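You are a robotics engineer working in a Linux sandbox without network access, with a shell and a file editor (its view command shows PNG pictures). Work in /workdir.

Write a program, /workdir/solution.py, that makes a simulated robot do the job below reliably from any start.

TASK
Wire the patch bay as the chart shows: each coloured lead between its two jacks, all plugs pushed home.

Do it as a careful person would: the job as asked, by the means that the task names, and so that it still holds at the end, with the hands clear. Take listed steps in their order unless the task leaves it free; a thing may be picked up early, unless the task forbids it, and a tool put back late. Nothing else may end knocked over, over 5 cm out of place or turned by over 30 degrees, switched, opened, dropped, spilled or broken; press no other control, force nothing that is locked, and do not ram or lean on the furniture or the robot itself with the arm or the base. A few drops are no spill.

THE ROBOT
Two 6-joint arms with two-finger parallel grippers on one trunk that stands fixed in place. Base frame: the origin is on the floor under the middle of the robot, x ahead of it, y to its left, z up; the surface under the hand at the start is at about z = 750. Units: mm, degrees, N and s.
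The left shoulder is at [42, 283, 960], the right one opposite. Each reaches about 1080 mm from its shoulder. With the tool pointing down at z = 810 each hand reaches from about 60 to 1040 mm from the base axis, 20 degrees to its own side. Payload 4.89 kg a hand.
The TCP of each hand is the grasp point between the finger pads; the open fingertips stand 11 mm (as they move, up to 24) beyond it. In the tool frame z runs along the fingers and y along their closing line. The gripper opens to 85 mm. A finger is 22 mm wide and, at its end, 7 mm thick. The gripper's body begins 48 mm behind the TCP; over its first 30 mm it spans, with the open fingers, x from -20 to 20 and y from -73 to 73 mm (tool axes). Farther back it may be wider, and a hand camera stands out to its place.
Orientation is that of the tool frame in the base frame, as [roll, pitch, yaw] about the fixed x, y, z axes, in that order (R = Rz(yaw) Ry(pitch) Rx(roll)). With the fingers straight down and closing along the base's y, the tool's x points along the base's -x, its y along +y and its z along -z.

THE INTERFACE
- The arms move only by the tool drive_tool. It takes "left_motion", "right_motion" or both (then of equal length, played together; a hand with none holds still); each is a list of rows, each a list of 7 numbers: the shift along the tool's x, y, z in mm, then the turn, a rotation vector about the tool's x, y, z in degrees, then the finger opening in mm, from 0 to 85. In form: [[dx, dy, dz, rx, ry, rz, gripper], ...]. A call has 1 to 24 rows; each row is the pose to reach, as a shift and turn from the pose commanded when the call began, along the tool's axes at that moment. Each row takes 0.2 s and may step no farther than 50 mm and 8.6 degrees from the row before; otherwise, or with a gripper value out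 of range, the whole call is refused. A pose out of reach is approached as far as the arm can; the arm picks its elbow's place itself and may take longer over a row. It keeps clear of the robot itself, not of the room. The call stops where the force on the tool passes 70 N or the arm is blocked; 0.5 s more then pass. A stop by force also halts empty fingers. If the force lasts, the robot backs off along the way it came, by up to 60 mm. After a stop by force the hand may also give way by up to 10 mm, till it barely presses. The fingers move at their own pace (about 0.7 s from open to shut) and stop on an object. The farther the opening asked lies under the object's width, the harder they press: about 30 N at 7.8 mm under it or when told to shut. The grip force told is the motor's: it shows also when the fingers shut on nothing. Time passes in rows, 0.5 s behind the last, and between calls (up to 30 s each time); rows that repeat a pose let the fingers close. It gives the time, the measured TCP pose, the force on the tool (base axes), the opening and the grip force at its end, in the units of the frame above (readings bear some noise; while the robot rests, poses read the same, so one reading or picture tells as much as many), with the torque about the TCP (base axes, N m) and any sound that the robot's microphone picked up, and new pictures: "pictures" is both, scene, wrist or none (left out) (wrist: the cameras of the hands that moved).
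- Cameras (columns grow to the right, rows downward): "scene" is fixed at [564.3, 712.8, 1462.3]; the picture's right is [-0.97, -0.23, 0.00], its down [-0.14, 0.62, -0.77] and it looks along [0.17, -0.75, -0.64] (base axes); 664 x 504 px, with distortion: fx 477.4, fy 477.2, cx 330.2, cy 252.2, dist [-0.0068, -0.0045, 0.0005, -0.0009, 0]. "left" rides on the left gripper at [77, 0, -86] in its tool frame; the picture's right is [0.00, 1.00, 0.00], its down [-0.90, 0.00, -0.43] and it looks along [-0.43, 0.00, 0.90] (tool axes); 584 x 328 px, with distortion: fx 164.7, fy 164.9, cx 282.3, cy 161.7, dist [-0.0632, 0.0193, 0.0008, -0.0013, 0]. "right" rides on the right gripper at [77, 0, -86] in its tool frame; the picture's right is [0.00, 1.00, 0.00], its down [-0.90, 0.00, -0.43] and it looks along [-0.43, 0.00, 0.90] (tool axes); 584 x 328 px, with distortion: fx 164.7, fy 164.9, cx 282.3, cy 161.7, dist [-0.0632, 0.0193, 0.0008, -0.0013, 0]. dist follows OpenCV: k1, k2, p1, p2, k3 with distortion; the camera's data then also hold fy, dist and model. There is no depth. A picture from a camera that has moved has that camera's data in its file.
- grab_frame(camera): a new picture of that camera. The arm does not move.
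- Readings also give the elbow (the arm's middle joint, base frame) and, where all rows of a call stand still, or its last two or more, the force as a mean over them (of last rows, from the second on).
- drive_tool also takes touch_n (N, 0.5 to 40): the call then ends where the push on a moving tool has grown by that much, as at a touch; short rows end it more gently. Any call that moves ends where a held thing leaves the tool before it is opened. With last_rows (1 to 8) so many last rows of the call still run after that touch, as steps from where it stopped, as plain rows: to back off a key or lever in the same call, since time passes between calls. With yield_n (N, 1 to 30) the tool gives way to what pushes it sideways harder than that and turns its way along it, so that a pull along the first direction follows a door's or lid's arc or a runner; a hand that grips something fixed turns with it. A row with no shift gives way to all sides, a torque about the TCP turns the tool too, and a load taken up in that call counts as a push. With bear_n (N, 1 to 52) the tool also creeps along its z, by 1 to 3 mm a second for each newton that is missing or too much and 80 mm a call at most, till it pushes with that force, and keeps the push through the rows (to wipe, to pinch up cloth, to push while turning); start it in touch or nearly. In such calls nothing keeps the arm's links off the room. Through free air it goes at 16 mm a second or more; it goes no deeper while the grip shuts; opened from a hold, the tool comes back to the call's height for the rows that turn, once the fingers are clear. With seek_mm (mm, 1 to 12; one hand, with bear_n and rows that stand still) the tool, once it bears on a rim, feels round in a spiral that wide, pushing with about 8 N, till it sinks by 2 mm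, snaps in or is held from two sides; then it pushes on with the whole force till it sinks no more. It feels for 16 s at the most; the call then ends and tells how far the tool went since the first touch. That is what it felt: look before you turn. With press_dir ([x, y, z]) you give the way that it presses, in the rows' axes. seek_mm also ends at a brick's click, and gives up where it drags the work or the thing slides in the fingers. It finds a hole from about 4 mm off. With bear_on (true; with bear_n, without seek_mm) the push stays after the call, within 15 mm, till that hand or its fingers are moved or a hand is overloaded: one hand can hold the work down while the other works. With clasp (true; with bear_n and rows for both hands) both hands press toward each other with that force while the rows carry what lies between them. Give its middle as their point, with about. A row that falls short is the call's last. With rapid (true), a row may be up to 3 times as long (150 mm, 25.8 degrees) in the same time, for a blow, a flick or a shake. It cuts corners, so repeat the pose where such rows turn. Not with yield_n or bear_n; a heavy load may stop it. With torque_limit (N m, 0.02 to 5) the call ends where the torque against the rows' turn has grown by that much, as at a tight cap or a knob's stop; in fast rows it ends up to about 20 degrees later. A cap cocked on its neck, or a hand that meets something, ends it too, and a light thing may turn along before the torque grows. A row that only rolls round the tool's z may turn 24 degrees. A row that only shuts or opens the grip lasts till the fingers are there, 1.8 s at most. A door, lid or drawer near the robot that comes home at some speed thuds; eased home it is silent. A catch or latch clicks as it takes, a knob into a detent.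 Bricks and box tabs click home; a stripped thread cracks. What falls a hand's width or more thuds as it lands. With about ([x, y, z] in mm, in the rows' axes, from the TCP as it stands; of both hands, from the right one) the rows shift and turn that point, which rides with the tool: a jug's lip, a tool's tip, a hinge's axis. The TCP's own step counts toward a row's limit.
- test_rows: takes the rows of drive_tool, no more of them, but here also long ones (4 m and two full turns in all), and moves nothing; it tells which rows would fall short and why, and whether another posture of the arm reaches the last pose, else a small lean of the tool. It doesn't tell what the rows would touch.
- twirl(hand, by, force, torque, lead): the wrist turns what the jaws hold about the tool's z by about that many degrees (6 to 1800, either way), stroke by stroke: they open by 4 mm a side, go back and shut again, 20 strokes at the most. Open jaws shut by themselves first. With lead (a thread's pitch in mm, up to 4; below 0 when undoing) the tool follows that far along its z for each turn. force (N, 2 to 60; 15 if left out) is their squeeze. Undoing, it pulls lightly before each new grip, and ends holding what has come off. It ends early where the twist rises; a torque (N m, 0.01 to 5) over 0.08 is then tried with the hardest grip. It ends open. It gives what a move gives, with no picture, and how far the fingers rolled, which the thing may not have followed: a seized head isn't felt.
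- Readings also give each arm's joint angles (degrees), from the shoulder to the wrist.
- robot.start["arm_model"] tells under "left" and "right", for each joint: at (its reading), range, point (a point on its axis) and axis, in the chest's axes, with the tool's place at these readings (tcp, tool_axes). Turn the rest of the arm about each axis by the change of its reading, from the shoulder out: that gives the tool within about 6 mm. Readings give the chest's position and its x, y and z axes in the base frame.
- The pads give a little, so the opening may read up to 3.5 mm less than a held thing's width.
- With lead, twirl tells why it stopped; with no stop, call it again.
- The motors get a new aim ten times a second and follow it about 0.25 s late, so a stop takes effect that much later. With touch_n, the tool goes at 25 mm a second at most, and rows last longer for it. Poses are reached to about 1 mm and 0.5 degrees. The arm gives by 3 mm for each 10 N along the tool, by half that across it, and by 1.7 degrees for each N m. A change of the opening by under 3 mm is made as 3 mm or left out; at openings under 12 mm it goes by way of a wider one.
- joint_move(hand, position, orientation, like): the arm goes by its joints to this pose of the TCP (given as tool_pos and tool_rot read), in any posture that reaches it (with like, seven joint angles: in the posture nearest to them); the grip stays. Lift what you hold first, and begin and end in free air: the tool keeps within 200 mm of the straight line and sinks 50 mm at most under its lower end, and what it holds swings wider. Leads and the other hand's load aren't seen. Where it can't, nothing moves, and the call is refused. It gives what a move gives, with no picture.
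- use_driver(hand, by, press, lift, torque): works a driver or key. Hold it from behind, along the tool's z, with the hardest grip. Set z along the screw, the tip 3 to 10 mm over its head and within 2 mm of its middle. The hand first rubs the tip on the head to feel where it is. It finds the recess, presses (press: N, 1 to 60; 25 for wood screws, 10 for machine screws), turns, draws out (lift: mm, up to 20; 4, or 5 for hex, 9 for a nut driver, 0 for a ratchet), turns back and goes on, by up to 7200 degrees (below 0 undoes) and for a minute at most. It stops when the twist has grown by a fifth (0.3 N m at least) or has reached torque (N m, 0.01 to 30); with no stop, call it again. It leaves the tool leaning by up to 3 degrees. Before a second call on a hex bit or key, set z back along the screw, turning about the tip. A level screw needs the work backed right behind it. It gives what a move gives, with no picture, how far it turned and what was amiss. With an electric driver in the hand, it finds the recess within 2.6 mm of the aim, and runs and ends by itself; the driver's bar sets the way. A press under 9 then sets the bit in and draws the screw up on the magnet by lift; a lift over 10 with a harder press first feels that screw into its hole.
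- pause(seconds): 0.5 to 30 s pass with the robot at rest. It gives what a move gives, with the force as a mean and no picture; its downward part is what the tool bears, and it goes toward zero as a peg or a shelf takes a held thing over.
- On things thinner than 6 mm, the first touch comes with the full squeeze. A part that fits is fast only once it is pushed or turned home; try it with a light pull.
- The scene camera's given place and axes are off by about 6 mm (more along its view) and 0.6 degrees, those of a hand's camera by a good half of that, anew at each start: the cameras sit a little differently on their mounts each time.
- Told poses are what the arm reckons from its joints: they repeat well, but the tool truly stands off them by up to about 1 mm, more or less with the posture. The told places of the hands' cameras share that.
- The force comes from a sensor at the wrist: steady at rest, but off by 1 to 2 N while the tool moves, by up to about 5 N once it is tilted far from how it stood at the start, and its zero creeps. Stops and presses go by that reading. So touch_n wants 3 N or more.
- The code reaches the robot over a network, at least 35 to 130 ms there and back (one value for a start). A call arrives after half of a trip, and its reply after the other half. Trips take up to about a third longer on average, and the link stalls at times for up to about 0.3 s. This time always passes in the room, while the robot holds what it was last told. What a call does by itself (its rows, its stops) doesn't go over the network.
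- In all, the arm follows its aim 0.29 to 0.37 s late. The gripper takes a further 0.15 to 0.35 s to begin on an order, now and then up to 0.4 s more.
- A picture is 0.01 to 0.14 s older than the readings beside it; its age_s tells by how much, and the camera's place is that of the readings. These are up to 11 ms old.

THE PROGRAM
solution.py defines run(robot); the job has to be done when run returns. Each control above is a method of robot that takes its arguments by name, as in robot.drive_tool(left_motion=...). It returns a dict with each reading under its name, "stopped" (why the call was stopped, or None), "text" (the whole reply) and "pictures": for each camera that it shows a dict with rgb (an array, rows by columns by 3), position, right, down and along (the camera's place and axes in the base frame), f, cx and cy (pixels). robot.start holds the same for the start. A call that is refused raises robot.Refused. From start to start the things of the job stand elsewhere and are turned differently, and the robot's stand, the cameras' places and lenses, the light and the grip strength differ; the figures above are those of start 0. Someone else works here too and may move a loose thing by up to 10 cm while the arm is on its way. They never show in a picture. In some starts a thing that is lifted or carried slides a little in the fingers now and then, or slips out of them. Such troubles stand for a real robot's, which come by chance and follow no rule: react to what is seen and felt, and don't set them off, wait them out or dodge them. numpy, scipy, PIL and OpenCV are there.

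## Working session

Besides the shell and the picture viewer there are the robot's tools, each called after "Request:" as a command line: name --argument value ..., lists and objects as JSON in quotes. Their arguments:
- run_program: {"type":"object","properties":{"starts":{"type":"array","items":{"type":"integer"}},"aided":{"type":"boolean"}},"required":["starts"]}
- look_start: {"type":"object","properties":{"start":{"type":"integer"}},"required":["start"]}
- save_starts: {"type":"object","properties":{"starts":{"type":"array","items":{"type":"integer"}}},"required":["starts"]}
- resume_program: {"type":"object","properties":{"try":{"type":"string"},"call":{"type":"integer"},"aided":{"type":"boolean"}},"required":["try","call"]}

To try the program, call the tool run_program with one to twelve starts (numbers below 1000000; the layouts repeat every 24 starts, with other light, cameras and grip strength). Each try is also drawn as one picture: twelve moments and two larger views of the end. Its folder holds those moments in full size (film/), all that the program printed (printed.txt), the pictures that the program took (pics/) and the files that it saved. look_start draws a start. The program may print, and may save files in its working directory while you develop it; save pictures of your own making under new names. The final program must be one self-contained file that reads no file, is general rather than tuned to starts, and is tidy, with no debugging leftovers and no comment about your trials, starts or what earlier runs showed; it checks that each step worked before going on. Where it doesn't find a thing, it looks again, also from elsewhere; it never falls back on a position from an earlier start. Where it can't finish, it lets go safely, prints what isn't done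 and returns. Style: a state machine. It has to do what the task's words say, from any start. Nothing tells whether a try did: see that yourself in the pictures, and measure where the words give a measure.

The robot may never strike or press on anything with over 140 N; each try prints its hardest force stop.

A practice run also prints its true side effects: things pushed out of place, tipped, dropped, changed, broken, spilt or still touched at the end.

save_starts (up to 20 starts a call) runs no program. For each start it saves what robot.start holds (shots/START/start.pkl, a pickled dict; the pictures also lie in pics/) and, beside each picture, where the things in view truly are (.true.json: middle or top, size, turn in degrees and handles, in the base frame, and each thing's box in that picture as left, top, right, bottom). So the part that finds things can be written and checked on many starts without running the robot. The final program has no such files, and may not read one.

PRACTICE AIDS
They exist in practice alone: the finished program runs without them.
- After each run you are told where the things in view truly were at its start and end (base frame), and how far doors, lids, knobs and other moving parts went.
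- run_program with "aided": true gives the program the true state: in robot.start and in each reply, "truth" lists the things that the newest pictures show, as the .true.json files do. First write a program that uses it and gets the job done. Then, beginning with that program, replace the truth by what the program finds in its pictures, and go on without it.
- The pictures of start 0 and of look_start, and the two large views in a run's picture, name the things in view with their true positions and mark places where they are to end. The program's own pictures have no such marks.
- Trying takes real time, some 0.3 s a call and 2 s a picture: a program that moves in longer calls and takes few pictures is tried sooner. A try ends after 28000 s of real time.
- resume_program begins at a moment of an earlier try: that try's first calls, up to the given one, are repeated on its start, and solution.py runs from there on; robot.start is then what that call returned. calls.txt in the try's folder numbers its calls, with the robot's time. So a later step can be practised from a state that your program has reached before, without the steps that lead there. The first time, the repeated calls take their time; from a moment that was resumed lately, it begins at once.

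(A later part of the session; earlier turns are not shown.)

```bash
cd /workdir; cat parts/d_room.py parts/e_leads.py
```

```text
# ------------------------------------------------------------- table and bay

class Table:
    """The green top. Its axes point away from the robot and to the left; a wall runs along its right edge."""

    def __init__(self, views):
        step = 5.0
        grid = plane_grid(np.array([600.0, 0.0, TABLE_Z]), np.eye(3), (1100, 1400), step)
        green = np.zeros(grid.shape[:2], bool)
        for view in views:
            hsv = cv2.cvtColor(cv2.blur(view.rgb, (3, 3)), cv2.COLOR_RGB2HSV)
            mat = mat_pixels(hsv) & (hsv[..., 1] > 0.13) & (np.abs(hsv[..., 0] - 95) < 25)
            place = view.pose()[0]
            steep = np.linalg.norm(flat(grid - place), axis=-1) < 2.2 * (place[2] - TABLE_Z)
            green |= ndimage.binary_opening((view.sample(grid, mat * view.clear) > 0.5) & steep, np.ones((5, 5)))
        labels, count = ndimage.label(ndimage.binary_closing(green, np.ones((9, 9))))
        if count == 0:
            raise Setback("the table is not in view")
        points = grid[labels == 1 + np.argmax(np.bincount(labels.ravel())[1:])]

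        def extent(yaw):
            local = points @ frame(UP, heading(yaw))
            return np.percentile(local[:, :2], [0.3, 99.7], axis=0) + [[-4.0], [4.0]]

        def edge_sharpness(yaw):
            local = points @ frame(UP, heading(yaw))
            counts = [np.histogram(local[:, k], np.arange(-2000, 2000, 10.0))[0] for k in (0, 1)]
            return sum(np.sum(np.diff(ndimage.gaussian_filter1d(c.astype(float), 1.5)) ** 2) for c in counts)

        facing = bearing(points.mean(0))
        yaw = max(facing + np.arange(-44, 45, 0.5), key=edge_sharpness)
        self.axes = frame(UP, heading(yaw))
        (self.front, self.right), (self.back, self.left) = extent(yaw)

    def point(self, depth, side, height=0.0):
        return self.axes @ [depth, side, TABLE_Z + height]

    def block(self, depths, sides, heights):
        low, high = (self.point(*corner) for corner in zip(depths, sides, heights))
        return Box((low + high) / 2, self.axes, np.abs((high - low) @ self.axes) / 2)

    def surroundings(self):
        """The top, the wall on the right with the board that hangs on it, and the things kept along the back."""
        far = 3000.0
        return [self.block((-far, far), (-far, far), (-far, 0.0)),
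                self.block((-far, far), (-far, self.right + 12), (-far, far)),
                self.block((self.front - 345, self.front + 345), (-far, self.right + 70), (242.0, far)),
                self.block((self.front + 660, far), (-far, far), (-far, 280.0))]

    def margin(self, points):
        """Distance to the nearest edge, below 0 off the table."""
        depth, side, _ = np.moveaxis(points @ self.axes, -1, 0)
        return np.min([depth - self.front, self.back - depth, side - self.right, self.left - side], axis=0)


def ring_response(image, step):
    """Peaks at bright rings with a dark hole, in a top view with `step` mm a pixel."""
    n = int(12 / step)
    radius = np.hypot(*np.mgrid[-n:n + 1, -n:n + 1]) * step
    level = np.sqrt(np.maximum(image, 0.0))

    def zone(weight):
        return cv2.filter2D(level, -1, (weight / weight.sum()).astype(np.float32))

    hole = zone(ramp(radius, 3.5, 2.0))
    ring = ramp(np.abs(radius - 6.2), 2.4, 1.2)
    around = zone(ramp(np.abs(radius - 11.0), 1.8, 0.8))
    y, x = np.mgrid[-n:n + 1, -n:n + 1]
    halves = [zone(ring * (side >= 0)) for side in (x, -x, y, -y)]
    return 0.5 * (np.min(halves, axis=0) + zone(ring)) - 0.6 * hole - 0.4 * around


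class Bay:
    """The patch bay. Its axes run along the rows to the right, from the IN row to the OUT row, and up."""

    def __init__(self, centre, yaw):
        self.centre, self.yaw = np.array(centre, float), float(yaw)

    @property
    def axes(self):
        return frame(UP, heading(self.yaw))

    def jack(self, jack):
        row, column = jack
        return self.centre + self.axes @ [(column - (COLUMNS - 1) / 2) * PITCH, (0.5 - row) * ROW_GAP, 0.0]

    def jacks(self):
        return np.array([self.jack(j) for j in JACKS])

    def box(self):
        return Box(self.centre - UP * BAY_HEIGHT / 2, self.axes, np.r_[BAY_HALF, BAY_HEIGHT / 2])


def match_pattern(layers, size, pattern, yaws, edge):
    """Slides a weighted pattern of (layer, cell offset, weight) over top views: (cell, yaw, strength)."""
    n = size - 2 * edge
    best = (None, 0.0, -np.inf)
    for yaw in yaws:
        total = np.zeros((n, n), np.float32)
        for layer, offset, weight in pattern(yaw):
            i, j = np.round(offset[:2]).astype(int) + edge
            total += weight * layers[layer][i:i + n, j:j + n]
        i, j = np.unravel_index(np.argmax(total), total.shape)
        if total[i, j] > best[2]:
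            best = ((i + edge, j + edge), yaw, float(total[i, j]))
    return best


def search_bay(view, centre, half, yaws, seated, step=2.0):
    """Best match in one view of the open jacks and the plugs that are seated: (bay, strength)."""
    grid = plane_grid(flat(centre) + UP * PANEL_Z, np.eye(3), (half + 180, half + 180), step)
    grey, clear = view.sample(grid, view.grey, view.clear)
    layers = {None: np.clip(ring_response(grey, step), -0.02, 0.1) * (cv2.erode(clear, np.ones((9, 9))) > 0.9)}
    layers.update({colour: 0.05 * view.sample(grid + UP * BARREL_HALF, view.mask(colour)) for colour in seated.values()})

    def pattern(yaw):
        return [(seated.get(jack), place / step, 1 / len(JACKS)) for jack, place in zip(JACKS, Bay(np.zeros(3), yaw).jacks())]

    layers = {key: cv2.GaussianBlur(layer, (0, 0), 0.8) for key, layer in layers.items()}
    cell, yaw, strength = match_pattern(layers, len(grid), pattern, yaws, int(180 / step))
    return Bay(grid[cell], yaw), strength


def sight_jacks(view, bay, reach=5.0, skip=()):
    """The open jacks that show clearly near their expected places: [(view, jack, pixel)]."""
    step, found = 0.5, []
    place = view.pose()[0]
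    for jack in JACKS:
        way = bay.jack(jack) - place
        if jack in skip or angle_between(way, -UP) > 58 or np.linalg.norm(way) > 340:
            continue
        grid = plane_grid(bay.jack(jack), bay.axes, (reach + 12, reach + 12), step)
        grey, clear = view.sample(grid, view.grey, view.clear)
        response = ring_response(grey, step)[24:-24, 24:-24]
        i, j = np.unravel_index(np.argmax(response), response.shape)
        inside = 0 < i < len(response) - 1 and 0 < j < len(response) - 1
        if not inside or response[i, j] < 0.1 or clear[i + 4:i + 45, j + 4:j + 45].min() < 0.9:
            continue
        shift = [0.5 * (a - c) / (a - 2 * b + c - 1e-9) for a, b, c in (response[i - 1:i + 2, j], response[i, j - 1:j + 2])]
        found.append((view, jack, view.project(grid[i + 24, j + 24] + step * bay.axes[:, :2] @ shift)))
    return found


def fit_bay(sightings, bay, camera=None):
    """The bay's pose that explains the sightings; with a camera given, that camera's mount is fitted too."""
    groups = [(view, list(group)) for view, group in itertools.groupby(sightings, key=lambda s: s[0])]
    slack = np.r_[0.8, 0.8, 0.8, 0.15, 0.15, 0.15]

    def misfit(x):
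        trial = Bay(bay.centre + x[:3], bay.yaw + x[3])
        parts = [x[:4] / [30.0, 30.0, 0.2, 5.0], x[4:10] / np.r_[3.5, 3.5, 3.5, 0.4, 0.4, 0.4]]
        for k, (view, group) in enumerate(groups):
            own = x[10 + 6 * k:16 + 6 * k]
            mount = (x[4:10] if view.camera is camera else view.camera.mount) + own * slack
            error = view.project([trial.jack(jack) for _, jack, _ in group], mount) - [pixel for _, _, pixel in group]
            parts += [np.arcsinh(error.ravel() / 0.4), own * 2.0]
        return np.concatenate(parts)

    x = optimize.least_squares(misfit, np.zeros(10 + 6 * len(groups))).x
    if camera is not None:
        camera.mount = x[4:10]
    return Bay(bay.centre + flat(x[:3]), bay.yaw + x[3])


# ---------------------------------------------------------------------- chart

class Chart:
    """The leaning chart. Its axes run to the right, up its face and out of it."""

    def __init__(self, foot, yaw):
        self.foot, self.yaw = np.array(foot, float), float(yaw)
        self.axes = frame(UP, heading(yaw)) @ spin([90.0 - CHART_LEAN, 0.0, 0.0])

    def spot(self, row, column):
        return self.foot + self.axes @ [(column - (COLUMNS - 1) / 2) * CHART_PITCH, CHART_ROWS[row], 0.0]

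    def pattern(self):
        """The printed jacks count for a place, the paper between them against it."""
        spots = [(row, self.spot(row, column), 1 / len(JACKS)) for row, column in JACKS]
        return spots + [(row, self.spot(row, column - 0.5), -1 / len(JACKS))
                        for row in (OUT, IN) for column in range(COLUMNS + 1)]

    def box(self, border=0.0):
        """The board with the stand behind it."""
        return Box(self.foot + self.axes @ [0.0, CHART_LENGTH / 2, -100.0], self.axes,
                   np.array([CHART_WIDTH / 2, CHART_LENGTH / 2, 100.0]) + border)

    def read(self, view):
        """The wiring {colour: its two jacks}, or None if this view does not show it beyond doubt."""
        patch = plane_grid(np.zeros(3), self.axes, (2.0, 2.0), 2.0).reshape(-1, 3)
        wiring = {}
        for row, column in JACKS:
            spot = self.spot(row, column) + patch
            beside = np.concatenate([self.spot(row, column + side) + patch for side in (-0.5, 0.5)])
            if view.sample(np.concatenate([spot, beside]), view.clear).min() < 0.9:
                return None
            fits = {colour: view.sample(spot, view.mask(colour)).mean() for colour in HUES}
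            colour = max(fits, key=fits.get)
            if fits[colour] < 0.4:
                shade = view.sample(spot, view.grey).mean() / max(np.median(view.sample(beside, view.grey)), 0.01)
                colour = "white" if shade > 0.9 else None
            if colour:
                wiring.setdefault(colour, []).append((row, column))
        return wiring if wiring and all(len(jacks) == 2 for jacks in wiring.values()) else None


def ink(view):
    return cv2.GaussianBlur(np.max([view.mask(colour) for colour in HUES], axis=0), (0, 0), 1.6) * view.clear


def search_chart(view, centre, half, yaws, step=3.0):
    """Best match of the printed jack map in one view: (chart, strength)."""
    grid = plane_grid(flat(centre) + UP * TABLE_Z, np.eye(3), (half + 240, half + 240), step)
    image = ink(view)
    layers = [view.sample(grid + UP * Chart(np.zeros(3), 0.0).spot(row, 0)[2], image) for row in (OUT, IN)]
    cell, yaw, strength = match_pattern(
        layers, len(grid), lambda yaw: [(row, spot / step, weight) for row, spot, weight in Chart(np.zeros(3), yaw).pattern()],
        yaws, int(240 / step))
    return Chart(grid[cell], yaw), strength


# ------------------------------------------------------------ plugs and leads

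LYING_Z = TABLE_Z + BARREL_R
HANG_GAP, HANG_DROP = 45.0, 56.0


def beads(points, radii):
    """Balls that stand for a thin thing: rows of x, y, z and radius."""
    points = np.reshape(points, (-1, 3))
    return np.c_[points, np.broadcast_to(radii, len(points))]


NO_BEADS = beads(np.zeros((0, 3)), 0.0)


class Plug:
    """The middle of a plug's barrel and the direction of its tip."""

    def __init__(self, centre, axis, score=1.0):
        self.centre, self.axis, self.score = np.array(centre, float), unit(axis), float(score)

    def at(self, along):
        return self.centre + np.multiply.outer(along, self.axis)

    def beads(self):
        return beads(self.at([-25, -19, -11, -4, 4, 11, 22, 32, 42]), [4.5, 5, 7, 7, 7, 7, 3.2, 3.2, 3.2])

    def distance(self, points):
        return segment_distance(points, self.at(-BARREL_HALF - CONE), self.at(TIP))


def seated_plug(bay, jack):
    return Plug(bay.jack(jack) + UP * BARREL_HALF, -UP)


def arch(first, second, doubt=9.0):
    """Where the cord between two standing plugs should run; the beads swell with the doubt about it."""
    t = np.linspace(0, 1, 27)[:, None]
    a, b = first.at(-BARREL_HALF - CONE), second.at(-BARREL_HALF - CONE)
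    curves = [(1 - t) ** 3 * a + 3 * t * (1 - t) ** 2 * (a - k * first.axis) + 3 * t * t * (1 - t) * (b - k * second.axis)
              + t ** 3 * b for k in range(40, 200, 8)]
    curve = min(curves, key=lambda c: abs(np.linalg.norm(np.diff(c, axis=0), axis=1).sum() - CORD_LENGTH))
    run = np.r_[0.0, np.cumsum(np.linalg.norm(np.diff(curve, axis=0), axis=1))]
    even = np.stack([np.interp(t[:, 0] * run[-1], run, curve[:, k]) for k in range(3)], -1)
    return beads(even, CORD_R + doubt * np.sin(np.pi * t[:, 0]) ** 2)


# A plug's outline: along its axis, across it, which end face bulges there, the outward normal, and a weight.
OUTLINE = np.array([(along, side * BARREL_R, 0, 0, side, 1.0) for along in (-13, -6.5, 0, 6.5, 13) for side in (-1, 1)]
                   + [(along, side * 4.5, 0, 0, side, 0.8) for along in (-21, -27) for side in (-1, 1)]
                   + [(BARREL_HALF, side * across, 1, 1, 0, 1.0) for across in (4.2, 5.2) for side in (-1, 1)]
                   + [(-BARREL_HALF, side * 6.3, -1, -1, 0, 0.5) for side in (-1, 1)])


def outline_fit(view, colour, centres, axes, reach, low):
    """How well plugs at these poses explain one view (0 to 1), and how much of their outline it shows."""
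    eye = view.pose()[0]
    ray = unit(centres - eye)
    across = unit(np.cross(axes, ray))
    onward = np.cross(ray, across)
    along, side, face, normal_onward, normal_across, weight = OUTLINE.T
    bulge = np.abs(dot(axes, ray))[:, None] * face * np.sqrt(BARREL_R ** 2 - side ** 2)
    edge = (centres[:, None] + axes[:, None] * along[:, None] + across[:, None] * side[:, None]
            + onward[:, None] * bulge[..., None])
    pixel = np.linalg.norm(centres - eye, axis=1) / view.focal[0]
    step = ((onward[:, None] * normal_onward[:, None] + across[:, None] * normal_across[:, None])
            * np.maximum(reach, 1.7 * pixel)[:, None, None])
    ends = centres[:, None] + axes[:, None] * np.array([[-33.0], [-10.0], [0.0], [10.0], [36.0], [54.0]])
    values = view.sample(np.concatenate([edge - step, edge + step, ends], 1), view.layer(colour, low))
    (inside, outside, ends), n = np.split(values, [len(side), 2 * len(side)], axis=1), weight.sum()
    seen = np.minimum(inside[..., 1], outside[..., 1]) * weight
    cord, body, past = ends[:, 0, 0] * ends[:, 0, 1], ends[:, 1:4], ends[:, 4:, 0] * ends[:, 4:, 1]
    hollow = ((1 - body[..., 0]) * body[..., 1]).mean(1)
    fit = (dot(seen, inside[..., 0] - outside[..., 0]) / n + 0.08 * cord - 0.3 * hollow
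           - 0.08 * past @ ([0.0, 2.0] if colour == "white" else [1.0, 1.0]))
    return fit, seen.sum(1) / n


def plug_scores(views, colour, centres, axes, reach=0.0, low=False):
    fits, seen = np.mean([outline_fit(view, colour, centres, axes, reach, low) for view in views], axis=0)
    return fits / (0.4 + 0.6 * seen)


def refine_plug(views, colour, plug, lying=False, spread=3.0, rounds=11):
    """Moves the plug to where it fits the views best; a lying plug stays flat on the table."""
    chance = np.random.default_rng(0)
    free = np.array([1.0, 1.0, 0.0 if lying else 1.0])
    centre, axis = plug.centre, unit(plug.axis * free)
    if lying:
        centre = flat(centre) + UP * LYING_Z
    for k in range(rounds):
        size = spread * (0.12 / spread) ** (k / (rounds - 1))
        centres = centre + chance.normal(size=(120, 3)) * size * free
        axes = unit(axis + chance.normal(size=(120, 3)) * size / 14 * free)
        best = np.argsort(plug_scores(views, colour, centres, axes, size, lying))[-12:]
        centre, axis = centres[best].mean(0), unit(axes[best].mean(0))
    return Plug(centre, axis, plug_scores(views, colour, centre[None], axis[None], low=lying)[0])


def stoutness(view, colour, spots, low):
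    """How far the colour round each spot is as thick as a barrel, and whether the view shows the spot."""
    layer = view.layer(colour, low)
    inner = cv2.distanceTransform((layer[..., 0] > 0.4).astype(np.uint8), cv2.DIST_L2, 3)
    depth, known = np.moveaxis(view.sample(spots, np.dstack([inner, layer[..., 1]])), -1, 0)
    radius = depth * np.linalg.norm(spots - view.pose()[0], axis=-1) / view.focal[0]
    return ramp(radius, 1.5, 7.0) * known, known


def spread_out(points, merit, spacing, count):
    """Indices of the best points that keep their spacing from one another."""
    left, chosen = np.argsort(-merit), []
    spacing = np.broadcast_to(spacing, len(points))
    while len(left) and len(chosen) < count:
        chosen.append(left[0])
        left = left[np.linalg.norm(points[left] - points[left[0]], axis=1) > spacing[left[0]]]
    return np.array(chosen, int)


def sphere(count):
    height = np.linspace(-1, 1, count)
    return heading(np.arange(count) * 137.508) * np.sqrt(1 - height ** 2)[:, None] + UP * height[:, None]


def find_plugs(views, colour, spots, lying):
    """The plugs of a colour whose barrels lie near some of the spots, the clearest first."""
    stout, known = np.sum([stoutness(view, colour, spots, lying) for view in views], axis=0)
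    merit = stout / (0.7 * known + 0.3 * len(views))
    spots, merit = spots[merit > 0.3], merit[merit > 0.3]
    ways = heading(np.arange(0.0, 360.0, 8.0)) if lying else sphere(260)
    axes, shifts = np.repeat(ways, 3, axis=0), np.tile([-7.0, 0.0, 7.0], len(ways))[:, None]
    guesses = []
    for spot in spots[spread_out(spots, merit, 7.0, 14)]:
        scores = plug_scores(views, colour, spot + axes * shifts, axes, 3.5, lying)
        best = np.argmax(scores)
        guesses.append(Plug(spot + axes[best] * shifts[best], axes[best], scores[best]))
    plugs = []
    for guess in sorted(guesses, key=lambda g: -g.score)[:7]:
        if guess.score > 0.2 and all(np.linalg.norm(guess.centre - plug.centre) > 8 or dot(guess.axis, plug.axis) < 0.8
                                     for plug in plugs):
            plugs.append(refine_plug(views, colour, guess, lying))
    found = []
    for plug in sorted(plugs, key=lambda p: -p.score):
        if plug.score > 0.35 and all(other.distance(plug.centre) > 10 for other in found):
            found.append(plug)
    return found


def settle_plug(views, colour, plug, spread=2.0):
    """Refines a plug on the table, which lies flat unless the views clearly show it raised."""
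    lying = refine_plug(views, colour, plug, True, spread)
    if len(views) < 2:
        return lying
    raised = refine_plug(views, colour, plug, False, spread)
    flat_score = plug_scores(views, colour, lying.centre[None], lying.axis[None])[0]
    lifted = raised.centre[2] > LYING_Z + 3.0 and raised.score > flat_score + 0.05
    return raised if lifted else lying


def hanging_plug(view, colour, held):
    """The second plug of a lead that hangs from an upright one, or None if it does not show."""
    way, gap, drop, tilt = (grid.reshape(-1, 1) for grid in np.mgrid[0:360:4.0, -15:16:3.0, -18:100:6.0, -0.2:0.3:0.2])
    gap = gap + 22.0 * ramp(drop, 10.0, 50.0)
    centres = held.centre + heading(way[:, 0]) * (HANG_GAP + gap) - UP * (HANG_DROP + drop)
    axes = unit(-UP - tilt * heading(way[:, 0]))
    scores = plug_scores([view], colour, centres, axes, 3.0)
    best = np.argmax(scores - 0.03 * np.hypot(gap[:, 0] / 10.0, drop[:, 0] / 25.0))
    note("   hanging", (centres[best] - held.centre).round(), tilt[best].round(1), round(scores[best], 2), against(Plug(centres[best], axes[best]), view, colour))  #D
    return Plug(centres[best], axes[best], scores[best]) if scores[best] > 0.5 else None


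def stands(plug, bay):
    """Whether a plug stands on its tip on the panel, or in a jack's mouth."""
    return angle_between(plug.axis, -UP) < 50.0 and bay.box().distance(plug.at(TIP)) < 10.0


def loose_plugs(views, colour, bay, anchor):
    """Plugs near a seated one, those that stand on the panel first; others count only if they show very clearly."""
    spots = anchor.centre + np.mgrid[-130:131:4.5, -130:131:4.5, -62:60:4.5].reshape(3, -1).T
    spots = spots[(anchor.distance(spots) > 12.0) & (bay.box().distance(spots) > 4.0)]
    raised = (np.abs(spots[:, 2] - PANEL_Z - 42.0) < 14.0) & (bay.box().distance(flat(spots) + UP * PANEL_Z) < 20.0)
    plugs = [plug for plug in find_plugs(views, colour, spots[raised], False) if stands(plug, bay)]
    if not plugs or plugs[0].score < 0.5:
        plugs += [plug for plug in find_plugs(views, colour, spots[~raised], False) if plug.score > 0.55]
    note("   second", [((p.centre - anchor.centre) @ bay.axes).round().tolist() + [round(p.score, 2), (p.axis @ bay.axes)[:2].round(2).tolist()] for p in plugs])  #D
    return sorted((plug for plug in plugs if anchor.distance(plug.centre) > 11.0), key=lambda plug: -plug.score - 0.15 * stands(plug, bay))


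def trace_lead(views, colour, floor, step):
    """Beads along the lead that shows over a grid just above the table (NaN where none can lie)."""
    heights, usable = np.arange(TABLE_Z + CORD_R, TABLE_Z + 42.0, 1.5), np.isfinite(floor[..., 0])
    middle, found = floor[usable].mean(0), NO_BEADS
    for view in sorted(views, key=lambda v: angle_between(v.pose()[0] - middle, UP)):
        eye, fit = view.pose()[0], np.zeros(usable.shape)
        fit[usable] = view.sample(floor[usable], view.layer(colour, True)).prod(-1)
        filled = ndimage.binary_opening(fit > 0.3, np.ones((2, 2))) if step < 3 else fit > 0.3
        if not filled.any():
            continue
        radius = (ndimage.distance_transform_edt(filled) - 0.5) * step
        merit = radius + 6.0 * ndimage.gaussian_filter(fit, 2.5 / step)
        ridge = filled & (merit > ndimage.maximum_filter(merit, 3) - 1.2)
        chosen = spread_out(floor[ridge], merit[ridge], np.maximum(radius[ridge] + 1.5, 6.5), 200)
        spots, radii = floor[ridge][chosen], np.clip(radius[ridge][chosen] - 1.0, CORD_R, BARREL_R)
        rays = eye + (spots - eye)[:, None] * ((heights - eye[2]) / (middle[2] - eye[2]))[:, None]
        agreement, known = np.zeros((2,) + rays.shape[:2])
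        for other in views:
            if other is not view:
                layer = other.layer(colour, True)
                own, shown = np.moveaxis(other.sample(rays, cv2.GaussianBlur(layer, (0, 0), 0.8)), -1, 0)
                agreement, known = agreement + own * shown, known + shown
        agreement = (agreement + 0.25 * 0.3) / (known + 0.25)
        neighbours = np.exp(-0.5 * (np.linalg.norm(spots[:, None] - spots, axis=-1) / 9.0) ** 2)
        smooth = neighbours @ agreement / neighbours.sum(1, keepdims=True) - 0.003 * np.abs(heights - LYING_Z)
        best = np.arange(len(spots)), np.argmax(smooth, axis=1)
        new = beads(rays[best], radii)
        explained = segment_distance(found[:, None, :3], rays[:, 0], rays[:, -1]) < found[:, 3:] + 4.0
        found = np.concatenate([found, new[(agreement[best] > 0.2) & ~explained.any(0)]])
    if len(found) == 0:
        return found
    gaps = np.linalg.norm(found[:, None, :3] - found[:, :3], axis=-1)
    labels = csgraph.connected_components(gaps < 20.0)[1]
    sizes = np.bincount(labels, found[:, 3] / CORD_R)
    near = gaps[labels == np.argmax(sizes)].min(0) < 55.0
    return found[np.isin(labels, labels[near]) & (sizes[labels] > 6.5)]


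def lying_plugs(views, colour, trace):
    """The plugs of a traced lead, as far as they can be made out."""
    stout = flat(trace[trace[:, 3] > 3.5, :3]) + UP * LYING_Z
    if len(stout) == 0:
        return []
    spots = (stout[:, None] + plane_grid(np.zeros(3), np.eye(3), (3, 3), 3.0).reshape(-1, 3)).reshape(-1, 3)
    plugs = [settle_plug(views, colour, plug) for plug in find_plugs(views, colour, spots, True)[:2]]
    return [plug for plug in plugs if plug.score > 0.5]


class Lead:
    """A lead on the table: beads along its cord, and its plugs as far as they were made out."""

    def __init__(self, cord, plugs=()):
        self.plugs = list(plugs)
        for plug in self.plugs:
            cord = cord[plug.distance(cord[:, :3]) > BARREL_R + 4]
        self.cord = cord
        self.beads = np.concatenate([cord] + [plug.beads() for plug in self.plugs])
        self.middle = self.beads[:, :3].mean(0)

    def rest(self, plug):
        """The way from one plug to the rest of the lead."""
        others = [other.centre for other in self.plugs if other is not plug]
        return (others[0] if others else self.middle) - plug.centre
```

```bash
cd /workdir; cat parts/f_arm.py parts/g_space.py
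```

```text
# ----------------------------------------------------------------------- arms

OPEN, NARROW, SHUT = 28.0, 20.0, 0.0


def straight(p0, R0, p1, R1, step=20.0, turn_step=6.0):
    """Poses along a straight line, without the first."""
    turn = spin_of(R0.T @ R1)
    n = int(max(1, np.ceil(np.linalg.norm(p1 - p0) / step), np.ceil(np.linalg.norm(turn) / turn_step)))
    t = np.arange(1, n + 1)[:, None] / n
    return p0 + (p1 - p0) * t, R0 @ spin(turn * t)


class Arm:
    """One arm: its latest readings, its moves and its camera."""

    def __init__(self, robot, name):
        self.robot, self.name = robot, name
        self.kinematics = Kinematics(robot.start, name)
        self.camera = Camera(name, robot.start["pictures"][name])
        self.sounds = []
        self.read(robot.start)
        self.opening = min(85.0, self.width)
        self.parked = False
        self.stand_by()

    def read(self, reply):
        self.p = np.array(reply[self.name + "_tool_pos"], float)
        self.R = Rotation.from_euler("xyz", reply[self.name + "_tool_rot"], degrees=True).as_matrix()
        self.force = np.array(reply[self.name + "_ft_force"], float)
        self.width = float(reply[self.name + "_gripper_width"])
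        self.sounds += [line for line in reply.get("text", "").splitlines() if line.startswith("heard")]
        self.q, _, joints = self.kinematics.solve(self.p, self.R)
        self.links = arm_links(self.kinematics.base, joints, self.p, self.R)
        self.reply = reply  #D

    def stand_by(self):
        """Notes the room that the arm takes up here, where it waits whenever the other one works."""
        hand = [self.p, self.p - 80 * self.R[:, 2], self.p + self.R @ CAMERA_AT]
        self.waiting = cKDTree(np.concatenate([link_balls(self.links)[0], hand]))

    @property
    def span(self):
        """The opening of the hand's shape to reckon with."""
        return next(width for width in (14.0, NARROW, OPEN, 85.0) if width > min(self.width, 85.0) - 3.0)

    def heard(self, sound):
        return any(sound in line for line in self.sounds)

    def drive(self, rows, **options):
        """Plays the rows; gives the reason if the arm was stopped."""
        try:
            reply = self.robot.drive_tool(**{self.name + "_motion": rows}, pictures="none", **options)
        except self.robot.Refused as refusal:
            raise Setback(f"a move was refused: {refusal}") from refusal
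        self.parked = False
        before = len(self.sounds)  #D
        self.read(reply)
        if len(self.sounds) > before: note("    sound", self.sounds[before:])  #D
        return reply["stopped"]

    def row(self, shift, turn):
        """A row for a shift and a turn given in base axes."""
        return [*map(float, self.R.T @ shift), *map(float, self.R.T @ turn), float(self.opening)]

    def follow(self, places, axes, **options):
        """Goes through the poses; gives the reason if the arm was stopped."""
        poses = list(zip(places, axes))
        while poses:
            poses = list(zip(*straight(self.p, self.R, *poses[0], 45.0, 8.0))) + poses[1:]
            batch, poses = poses[:24], poses[24:]
            stopped = self.drive([self.row(p - self.p, spin_of(R @ self.R.T)) for p, R in batch], **options)
            if stopped:
                return stopped
            if np.linalg.norm(self.p - batch[-1][0]) > 20:
                return "the arm fell short"
        return None

    def move(self, places, axes, **options):
        stopped = self.follow(places, axes, **options)
        if stopped:
            raise Setback(stopped)

    def line(self, p, R=None, step=15.0, **options):
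        self.move(*straight(self.p, self.R, p, self.R if R is None else R, step), **options)

    def creep(self, places, axes, limit):
        """Goes slowly through the poses, and gives up where something resists with the given force."""
        poses = list(zip(places, axes))
        for _ in range(3):
            before = self.force
            stopped = self.follow(*zip(*poses), touch_n=limit)
            if not stopped:
                return
            note("    creep stop", stopped[:90], (self.force - before).round(1), self.p.round())  #D
            if "force" not in stopped:
                break
            nearest = np.argmin([np.linalg.norm(p - self.p) + 2 * np.linalg.norm(spin_of(R @ self.R.T)) for p, R in poses])
            poses = poses[nearest:]
        raise Setback(stopped)

    def settle(self, p, R):
        """Takes out what is left between the measured pose and the wanted one."""
        for _ in range(2):
            if np.linalg.norm(self.p - p) < 0.5 and np.linalg.norm(spin_of(self.R.T @ R)) < 0.5:
                return
            self.line(p, R)

    def wait(self, seconds):
        self.read(self.robot.pause(seconds=seconds))

    def grip(self, opening):
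        if opening != self.opening:
            self.opening = opening
            self.drive([self.row(np.zeros(3), np.zeros(3))] * 3)


# ------------------------------------------------------------ room to move in

BLOCKED = 1000.0


def penalty(gap, berth, limit=0.0):
    """Nothing for a gap that exceeds the limit by the berth, BLOCKED and more for one under the limit."""
    return 6.0 * ramp(gap, limit + berth, limit) ** 2 + (gap < limit) * (BLOCKED + 10.0 * (limit - gap))


class Clutter:
    """Beads that the hand must not touch, beads of cords that give way, and zones to stay out of."""

    def __init__(self, rigid, soft, zones=None):
        self.rigid, self.soft = np.concatenate([NO_BEADS, *rigid]), np.concatenate([NO_BEADS, *soft])
        self.strict, self.zones = zones is not None, zones or []
        self.tree = cKDTree(np.concatenate([self.rigid[:, :3], self.soft[:, :3], [[0.0, 0.0, -1e4]]]))

    def plus(self, rigid=(), soft=()):
        return Clutter([self.rigid, *rigid], [self.soft, *soft])

    def distance(self, points, most):
        return np.minimum(self.tree.query(points, distance_upper_bound=most)[0], most)


class Space:
    """Everything that the arms must keep clear of, and what it costs to come near it."""

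    def __init__(self, arms, table):
        self.arms, self.table = arms, table
        self.bay = self.chart = None
        self.lying = {}
        self.seated = {}
        self.loose = {}
        self.chance = np.random.default_rng(0)

    def jacks_of(self, colour):
        return [jack for jack, holder in self.seated.items() if holder == colour]

    def spans(self):
        """The two ends on the panel of each lead that is wired."""
        ends = ([self.bay.jack(jack) for jack in self.jacks_of(colour)] for colour in dict.fromkeys(self.seated.values()))
        return [pair for pair in ends if len(pair) == 2]

    def fixtures(self):
        """The bay and the chart; until they are found, a block over the middle of the table stands in for them."""
        if self.bay is None or self.chart is None:
            table = self.table
            return [table.block((table.front + 120, table.back), (table.right + 200, table.left - 200), (0.0, 280.0))]
        return [self.bay.box(), self.chart.box(12.0)]

    def clutter(self, without=None, strict=False):
        """The leads. Strictly, a zone round each standing one is closed, since the hand could hook its cord."""
        rigid = [lead.beads for colour, lead in self.lying.items() if colour != without]
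        soft, zones = [], []
        for colour in sorted(set(self.seated.values()) - {without}):
            plugs = [seated_plug(self.bay, jack) for jack in self.jacks_of(colour)]
            rigid += [plug.beads()[:6] for plug in plugs]
            if len(plugs) == 1:
                plugs.append(self.loose[colour])
                rigid.append(self.loose[colour].beads())
            cord = arch(*plugs)
            soft += [cord, beads(np.linspace(cord[:11:2, :3], cord[:-12:-2, :3], 5)[1:-1], 0.0)]
            feet = flat([plug.at(TIP) for plug in plugs] + [cord[13, :3]])
            axes = frame(UP, feet[1] - feet[0] + 1e-3)
            low, high, doubt = (feet @ axes).min(0), (feet @ axes).max(0), 24.0 if plugs[1].score else 55.0
            zones.append(Box(axes @ (low + high) / 2 + UP * (PANEL_Z + ARCH_HEIGHT / 2), axes, (high - low) / 2 + [doubt, doubt, ARCH_HEIGHT / 2]))
        return Clutter(rigid, soft, zones if strict else None)

    def cost(self, arm, p, R, opening, clutter, berth=6.0, load=None):
        """The cost of each tool pose; `load` gives the balls that a carried lead fills at such poses."""
        shape = np.broadcast_shapes(p.shape[:-1], R.shape[:-2])
        p, R = np.broadcast_to(p, shape + (3,)).reshape(-1, 3), np.broadcast_to(R, shape + (3, 3)).reshape(-1, 3, 3)
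        _, room, joints = arm.kinematics.solve(p, R)
        cost = 2.0 * ramp(room, 15.0, 0.0) ** 2 + (room < 0) * (BLOCKED - 10.0 * room)
        boxes = self.table.surroundings()[1:] + self.fixtures() + clutter.zones
        reachable = np.flatnonzero(room >= 0)
        for k in range(0, len(reachable), 500):
            part = reachable[k:k + 500]
            cost[part] += (self._arm_cost(arm, p[part], R[part], joints[part], clutter, boxes)
                           + self._hand_cost(p[part], R[part], hand_shape(opening), clutter, boxes, berth))
            if load is not None:
                cost[part] += self._load_cost(*load(p[part], R[part]), clutter, boxes)
        return cost.reshape(shape)

    def _arm_cost(self, arm, p, R, joints, clutter, boxes):
        balls, radii = link_balls(arm_links(arm.kinematics.base, joints, p, R))
        gap = (np.min([box.distance(balls) for box in boxes] + [balls[..., 2] - TABLE_Z], axis=0) - radii).min(1)
        hand = np.stack([p - 20 * R[..., 2], p - 90 * R[..., 2], p + R @ (CAMERA_AT - [10, 0, 10])], 1)
        own = segment_distance(hand, joints[:, None, 0], joints[:, None, 1]).min(1) - 100.0
        other = next(a for a in self.arms if a is not arm)
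        apart = other.waiting.query(np.concatenate([balls[:, 5:], hand], 1), distance_upper_bound=190.0)[0].min(1) - 125.0
        leads = (clutter.distance(balls[:, -13:], 90.0) - radii[-13:]).min(1)
        return penalty(np.min([gap, own, apart], axis=0), 22.0, 6.0) + 2 * ramp(leads, 30.0, 0.0) + 10 * ramp(leads, 5.0, -20.0)

    def _hand_cost(self, p, R, shape, clutter, boxes, berth):
        corners = p[:, None] + shape.corners @ R.transpose(0, 2, 1)
        cost = penalty(corners[..., 2].min(1) - TABLE_Z, max(berth - 6.0, 0.01))
        middle = p - 55 * R[..., 2]
        gap = np.full(len(p), FAR)
        for box in boxes:
            near = box.distance(middle) < 135 + berth
            gap[near] = np.minimum(gap[near], box.distance(corners[near]).min(1, initial=FAR))

        def gaps(things):
            inside = np.all((things[:, :3] > middle.min(0) - 170) & (things[:, :3] < middle.max(0) + 170), axis=1)
            local = (things[inside, :3] - p[:, None]).astype(np.float32) @ R.astype(np.float32)
            return shape.distance(local) - things[inside, 3], things[inside, 3]

        rims = beads(np.concatenate([box.rim(10.0) for box in self.fixtures()] + [box.rim(20.0) for box in clutter.zones]), 0.0)
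        cost += penalty(np.minimum(gap, gaps(rims)[0].min(1, initial=FAR)), berth, 0.5)
        cost += penalty(gaps(clutter.rigid)[0].min(1, initial=FAR), 2.0 + berth, -1.0)
        soft, radii = gaps(clutter.soft)
        return cost + (np.maximum(berth - soft, 0.0) / (2.0 + 1.5 * radii + berth)).sum(1)

    def _load_cost(self, balls, radii, clutter, boxes):
        dragging = ramp((balls[..., 2] - radii).min(1), TABLE_Z + 10.0, TABLE_Z - 30.0) * (3.0 if clutter.strict else 0.3)
        balls = np.maximum(balls, [-np.inf, -np.inf, TABLE_Z])
        gap = (np.min([box.distance(balls) for box in boxes], axis=0) - radii).min(1)
        leads = (clutter.distance(balls, 90.0) - radii).min(1)
        return (np.minimum(penalty(gap, 25.0, -8.0), np.inf if clutter.strict else 4.0) + 2.0 * ramp(leads, 12.0, -15.0)
                + dragging + 1.5 * ramp(self.table.margin(balls).min(1), 70.0, -30.0) ** 2)

    def viewpoint(self, arm, points, distances, elevations, taken=()):
        """A pose from which the hand camera shows the points, unlike the views taken: (cost, place, axes)."""
        clutter = self.clutter(strict=True)
        points = points[spread_out(points, np.linalg.norm(points - points.mean(0), axis=1), np.ptp(points, axis=0).max() / 4, 12)]
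        target = points.mean(0)
        around = np.array([heading(azimuth) * np.cos(np.radians(elevation)) + UP * np.sin(np.radians(elevation))
                           for azimuth in np.arange(0.0, 360.0, 20.0) for elevation in elevations])
        eyes = target + np.concatenate([around * distance for distance in distances])
        sight = unit(target - eyes)
        R = frame(sight, UP)[:, None] @ spin(UP * np.arange(0.0, 360.0, 45.0)[:, None]) @ spin([0.0, CAMERA_TILT - 18.0, 0.0])
        p = eyes[:, None] - R @ CAMERA_AT

        local = ((points - p[..., None, :]) @ R - CAMERA_AT) @ CAMERA_AXES
        x, y = np.abs(local[..., 0] / local[..., 2]), local[..., 1] / local[..., 2]
        framed = (x < 1.3) & (y > -0.88) & (y < np.minimum(0.8, 0.55 * np.maximum(x - 0.2, 0.0)))
        ways = unit(eyes[:, None] - points)
        before = points[:, None] + ways[:, :, None] * np.arange(16.0, 130.0, 6.0)[:, None]
        behind = points[:, None] - ways[:, :, None] * np.arange(0.0, 240.0, 15.0)[:, None]
        hidden = 0.7 * ramp(clutter.distance(before, 20.0).min(-1), 14.0, 6.0)
        if self.bay is not None and self.chart is not None:
            on_chart = (self.chart.box(5.0).distance(behind) < 0) & (behind[..., 2] > TABLE_Z)
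            hidden = np.max([hidden, on_chart.any(-1), *((box.distance(before) < 0).any(-1) for box in self.fixtures())], axis=0)
        cost = 10.0 * (1 - framed * (1 - hidden[:, None])).mean(-1) + np.linalg.norm(eyes - target, axis=1)[:, None] / 60
        cost += np.abs(arm.kinematics.solve(p, R)[0] - arm.q).max(-1) / 90
        for view in taken:
            place, axes = view.pose()
            apart = angle_between(sight, target - place)
            cost += 7.0 * ramp(np.minimum(apart, 180 - apart), 65.0, 5.0)[:, None] ** 2
            cost += ramp(angle_between(R[..., 1], axes[:, 0]), 90.0, 0.0)
        cost += self.cost(arm, p, R, OPEN, clutter, 18.0)
        best = np.unravel_index(np.argmin(cost), cost.shape)
        return cost[best], p[best], R[best]

    def rest_pose(self, arm):
        """Drawn back with the fingers down, as far from the middle of the table as the room allows."""
        middle = self.table.point(self.table.front + 200, (self.table.left + self.table.right) / 2)
        ahead = heading(bearing(middle - arm.kinematics.base) + np.arange(-75.0, 76.0, 5.0))
        p = flat(arm.kinematics.base) + 400 * ahead + UP * 1130.0
        R = frame(-UP, -ahead)
        cost = self.cost(arm, p, R, 85.0, self.clutter(strict=True), 30.0) - np.linalg.norm(p - middle, axis=1) / 100
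        cost += 5.0 * ramp(np.abs(bearing(ahead)), 35.0, 55.0)
        return p[np.argmin(cost)], R[np.argmin(cost)]

    def mark(self, view, looker=None):
        """Notes which pixels of a view show an arm, the chart or the bay."""
        directions = sphere(30)
        for arm in self.arms:
            if arm is not looker:
                for a, b, radius, _ in arm.links + [(arm.p, arm.p - 150 * arm.R[:, 2], 45.0, 0)]:
                    body = np.linspace(a, b, 5)[:, None] + radius * directions
                    view.clear *= 1 - view.cover(body.reshape(-1, 3))
        if self.chart is not None:
            view.on_chart = view.cover(self.chart.box(4.0).rim(10.0))
        if self.bay is not None:
            top = self.bay.box().rim(10.0)
            view.on_bay = view.cover(np.concatenate([top, top - UP * BAY_HEIGHT]), 1)
        return view


class Route:
    """A way through free air. Only its first and last stretch, straight out and in, may pass close to standing leads.

    A hand with a load never rolls, since that would wind the lead round the fingers."""
    STEP, TURN_STEP, STEP_COST, STOP_COST = 18.0, 6.0, 0.06, 0.4

    def __init__(self, space, arm, p, R, load):
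        self.space, self.arm, self.load, self.kinematics = space, arm, load, arm.kinematics
        self.lenient, self.strict = space.clutter(), space.clutter(strict=True)
        self.nodes, self.exits, self.priced = [arm.q, self.kinematics.solve(p, R)[0]], set(), {}
        self.path = [0, 1]
        if self.leg(0, 1).max() > 0.3:
            self.add_exits()
            for spread in (1.0, 1.6, 2.2, 1.3):
                self.add_stopovers(spread)
                self.path = self.search()
                if self.path:
                    break
            else:
                raise Setback("no free way was found")
        note("    route", arm.name, self.path, [(self.leg(i, j).sum().round(1), self.leg(i, j).max().round(1)) for i, j in itertools.pairwise(self.path)])  #D

    def price(self, places, axes, clutter):
        return self.space.cost(self.arm, places, axes, self.arm.span, clutter, 16.0, self.load)

    def posed(self, q, i, j, share):
        """The poses at these joint readings; with a load, tilted so far from the tilt at one node to that at another."""
        places, axes = self.kinematics.pose(q)
        if self.load:
            first, last = self.kinematics.pose(np.array([self.nodes[i], self.nodes[j]]))[1][:, 2]
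            axes = swing(turned(axes, first + (last - first) * share), UP) @ axes
        return places, axes

    def sweep(self, i, j, step, turn_step):
        a, b, share = self.nodes[i], self.nodes[j], np.linspace(0, 1, 61)
        places, axes = self.posed(np.linspace(a, b, 61), i, j, share[:, None])
        turns = np.degrees(np.linalg.norm(np.diff(axes, axis=0), axis=(1, 2)) / np.sqrt(2))
        run = np.r_[0.0, np.cumsum(np.maximum(np.linalg.norm(np.diff(places, axis=0), axis=1) / step, turns / turn_step))]
        share = np.interp(np.linspace(0, run[-1], int(run[-1]) + 2)[1:], run, share)[:, None]
        return self.posed(a + (b - a) * share, i, j, share)

    def leg(self, i, j):
        """The costs along a leg. An arm that stands too close to something may draw back from it."""
        places, axes = self.sweep(i, j, self.STEP, self.TURN_STEP)
        cost = self.price(places, axes, self.lenient if (i, j) in self.exits else self.strict)
        if i == 0 and (i, j) in self.exits:
            excused = self.price(self.arm.p, self.arm.R, self.lenient)
            cost = np.where((cost >= BLOCKED) & (cost < excused + 15.0) & (np.arange(len(cost)) < 5), cost % BLOCKED / 20 + 6.0, cost)
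        jumps = np.abs(np.diff(np.r_[[self.nodes[i]], self.kinematics.solve(places, axes)[0]], axis=0)).max(1)
        return cost + self.STEP_COST + BLOCKED * (jumps > 40.0)

    def add_free(self, places, axes, count):
        tries = self.kinematics.solve(places, axes)[0]
        detour = sum(np.abs(tries - end).max(1) for end in self.nodes[:2])
        merit = -self.price(places, axes, self.strict) - detour / 80
        free, first = merit > -BLOCKED, len(self.nodes)
        self.nodes += list(tries[free][spread_out(places[free], merit[free], 55.0, count)])
        return range(first, len(self.nodes))

    def add_exits(self):
        for end in (0, 1):
            place, axes = self.kinematics.pose(self.nodes[end])
            ways = [-flat(axes[:, 2]), self.space.table.axes[:, 1]]
            shifted = np.array([place + UP * up + way * out for up in (0, 50, 110, 190, 260) for out in (0, 70, 150, 240)
                                for way in ways[:1 + (out > 0 and up > 0)]][1:])
            nodes = self.add_free(shifted, np.broadcast_to(axes, (len(shifted), 3, 3)), 9)
            self.exits |= {(node, 1) if end else (0, node) for node in nodes}

    def add_stopovers(self, spread):
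        chance, (a, b) = self.space.chance, self.nodes[:2]
        share = np.clip(chance.uniform(-0.3, 1.3, (200, 1)), 0.0, 1.0)
        tries = a + (b - a) * share + spread * chance.uniform([-20, -45, -20, -25, -15, -30], [20, 0, 45, 25, 15, 30], (200, 6))
        self.add_free(*self.posed(tries, 0, 1, np.clip(share + chance.uniform(-0.5, 0.5, (200, 1)), 0.0, 1.0)), 14)

    def search(self):
        """The cheapest path, if there is one. Each leg is priced only once it lies on the path that looks best."""
        places, axes = self.kinematics.pose(np.array(self.nodes))
        own = self.price(places, axes, self.strict)
        turns = np.degrees(np.linalg.norm(axes[:, None] - axes, axis=(2, 3)) / np.sqrt(2))
        steps = np.maximum(np.linalg.norm(places[:, None] - places, axis=2) / self.STEP, turns / self.TURN_STEP)
        weights = self.STOP_COST + 1.5 * self.STEP_COST * steps + 0.5 * own[:, None] + own + BLOCKED * (own[:, None] >= BLOCKED)
        fresh = sorted(self.exits)
        while True:
            self.priced.update({leg: self.STOP_COST + self.leg(*leg).sum() for leg in fresh if leg not in self.priced})
            for leg, weight in self.priced.items():
                weights[leg] = weight
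            total, before = csgraph.dijkstra(weights, indices=0, return_predecessors=True)
            if total[1] >= BLOCKED:
                return None
            path = [1]
            while path[0] != 0:
                path.insert(0, int(before[path[0]]))
            fresh = [leg for leg in itertools.pairwise(path) if leg not in self.priced]
            if not fresh:
                return path

    def poses(self, pace):
        legs = [self.sweep(i, j, 40.0 * pace, 7.4 * pace) for i, j in itertools.pairwise(self.path)]
        return map(np.concatenate, zip(*legs))
```

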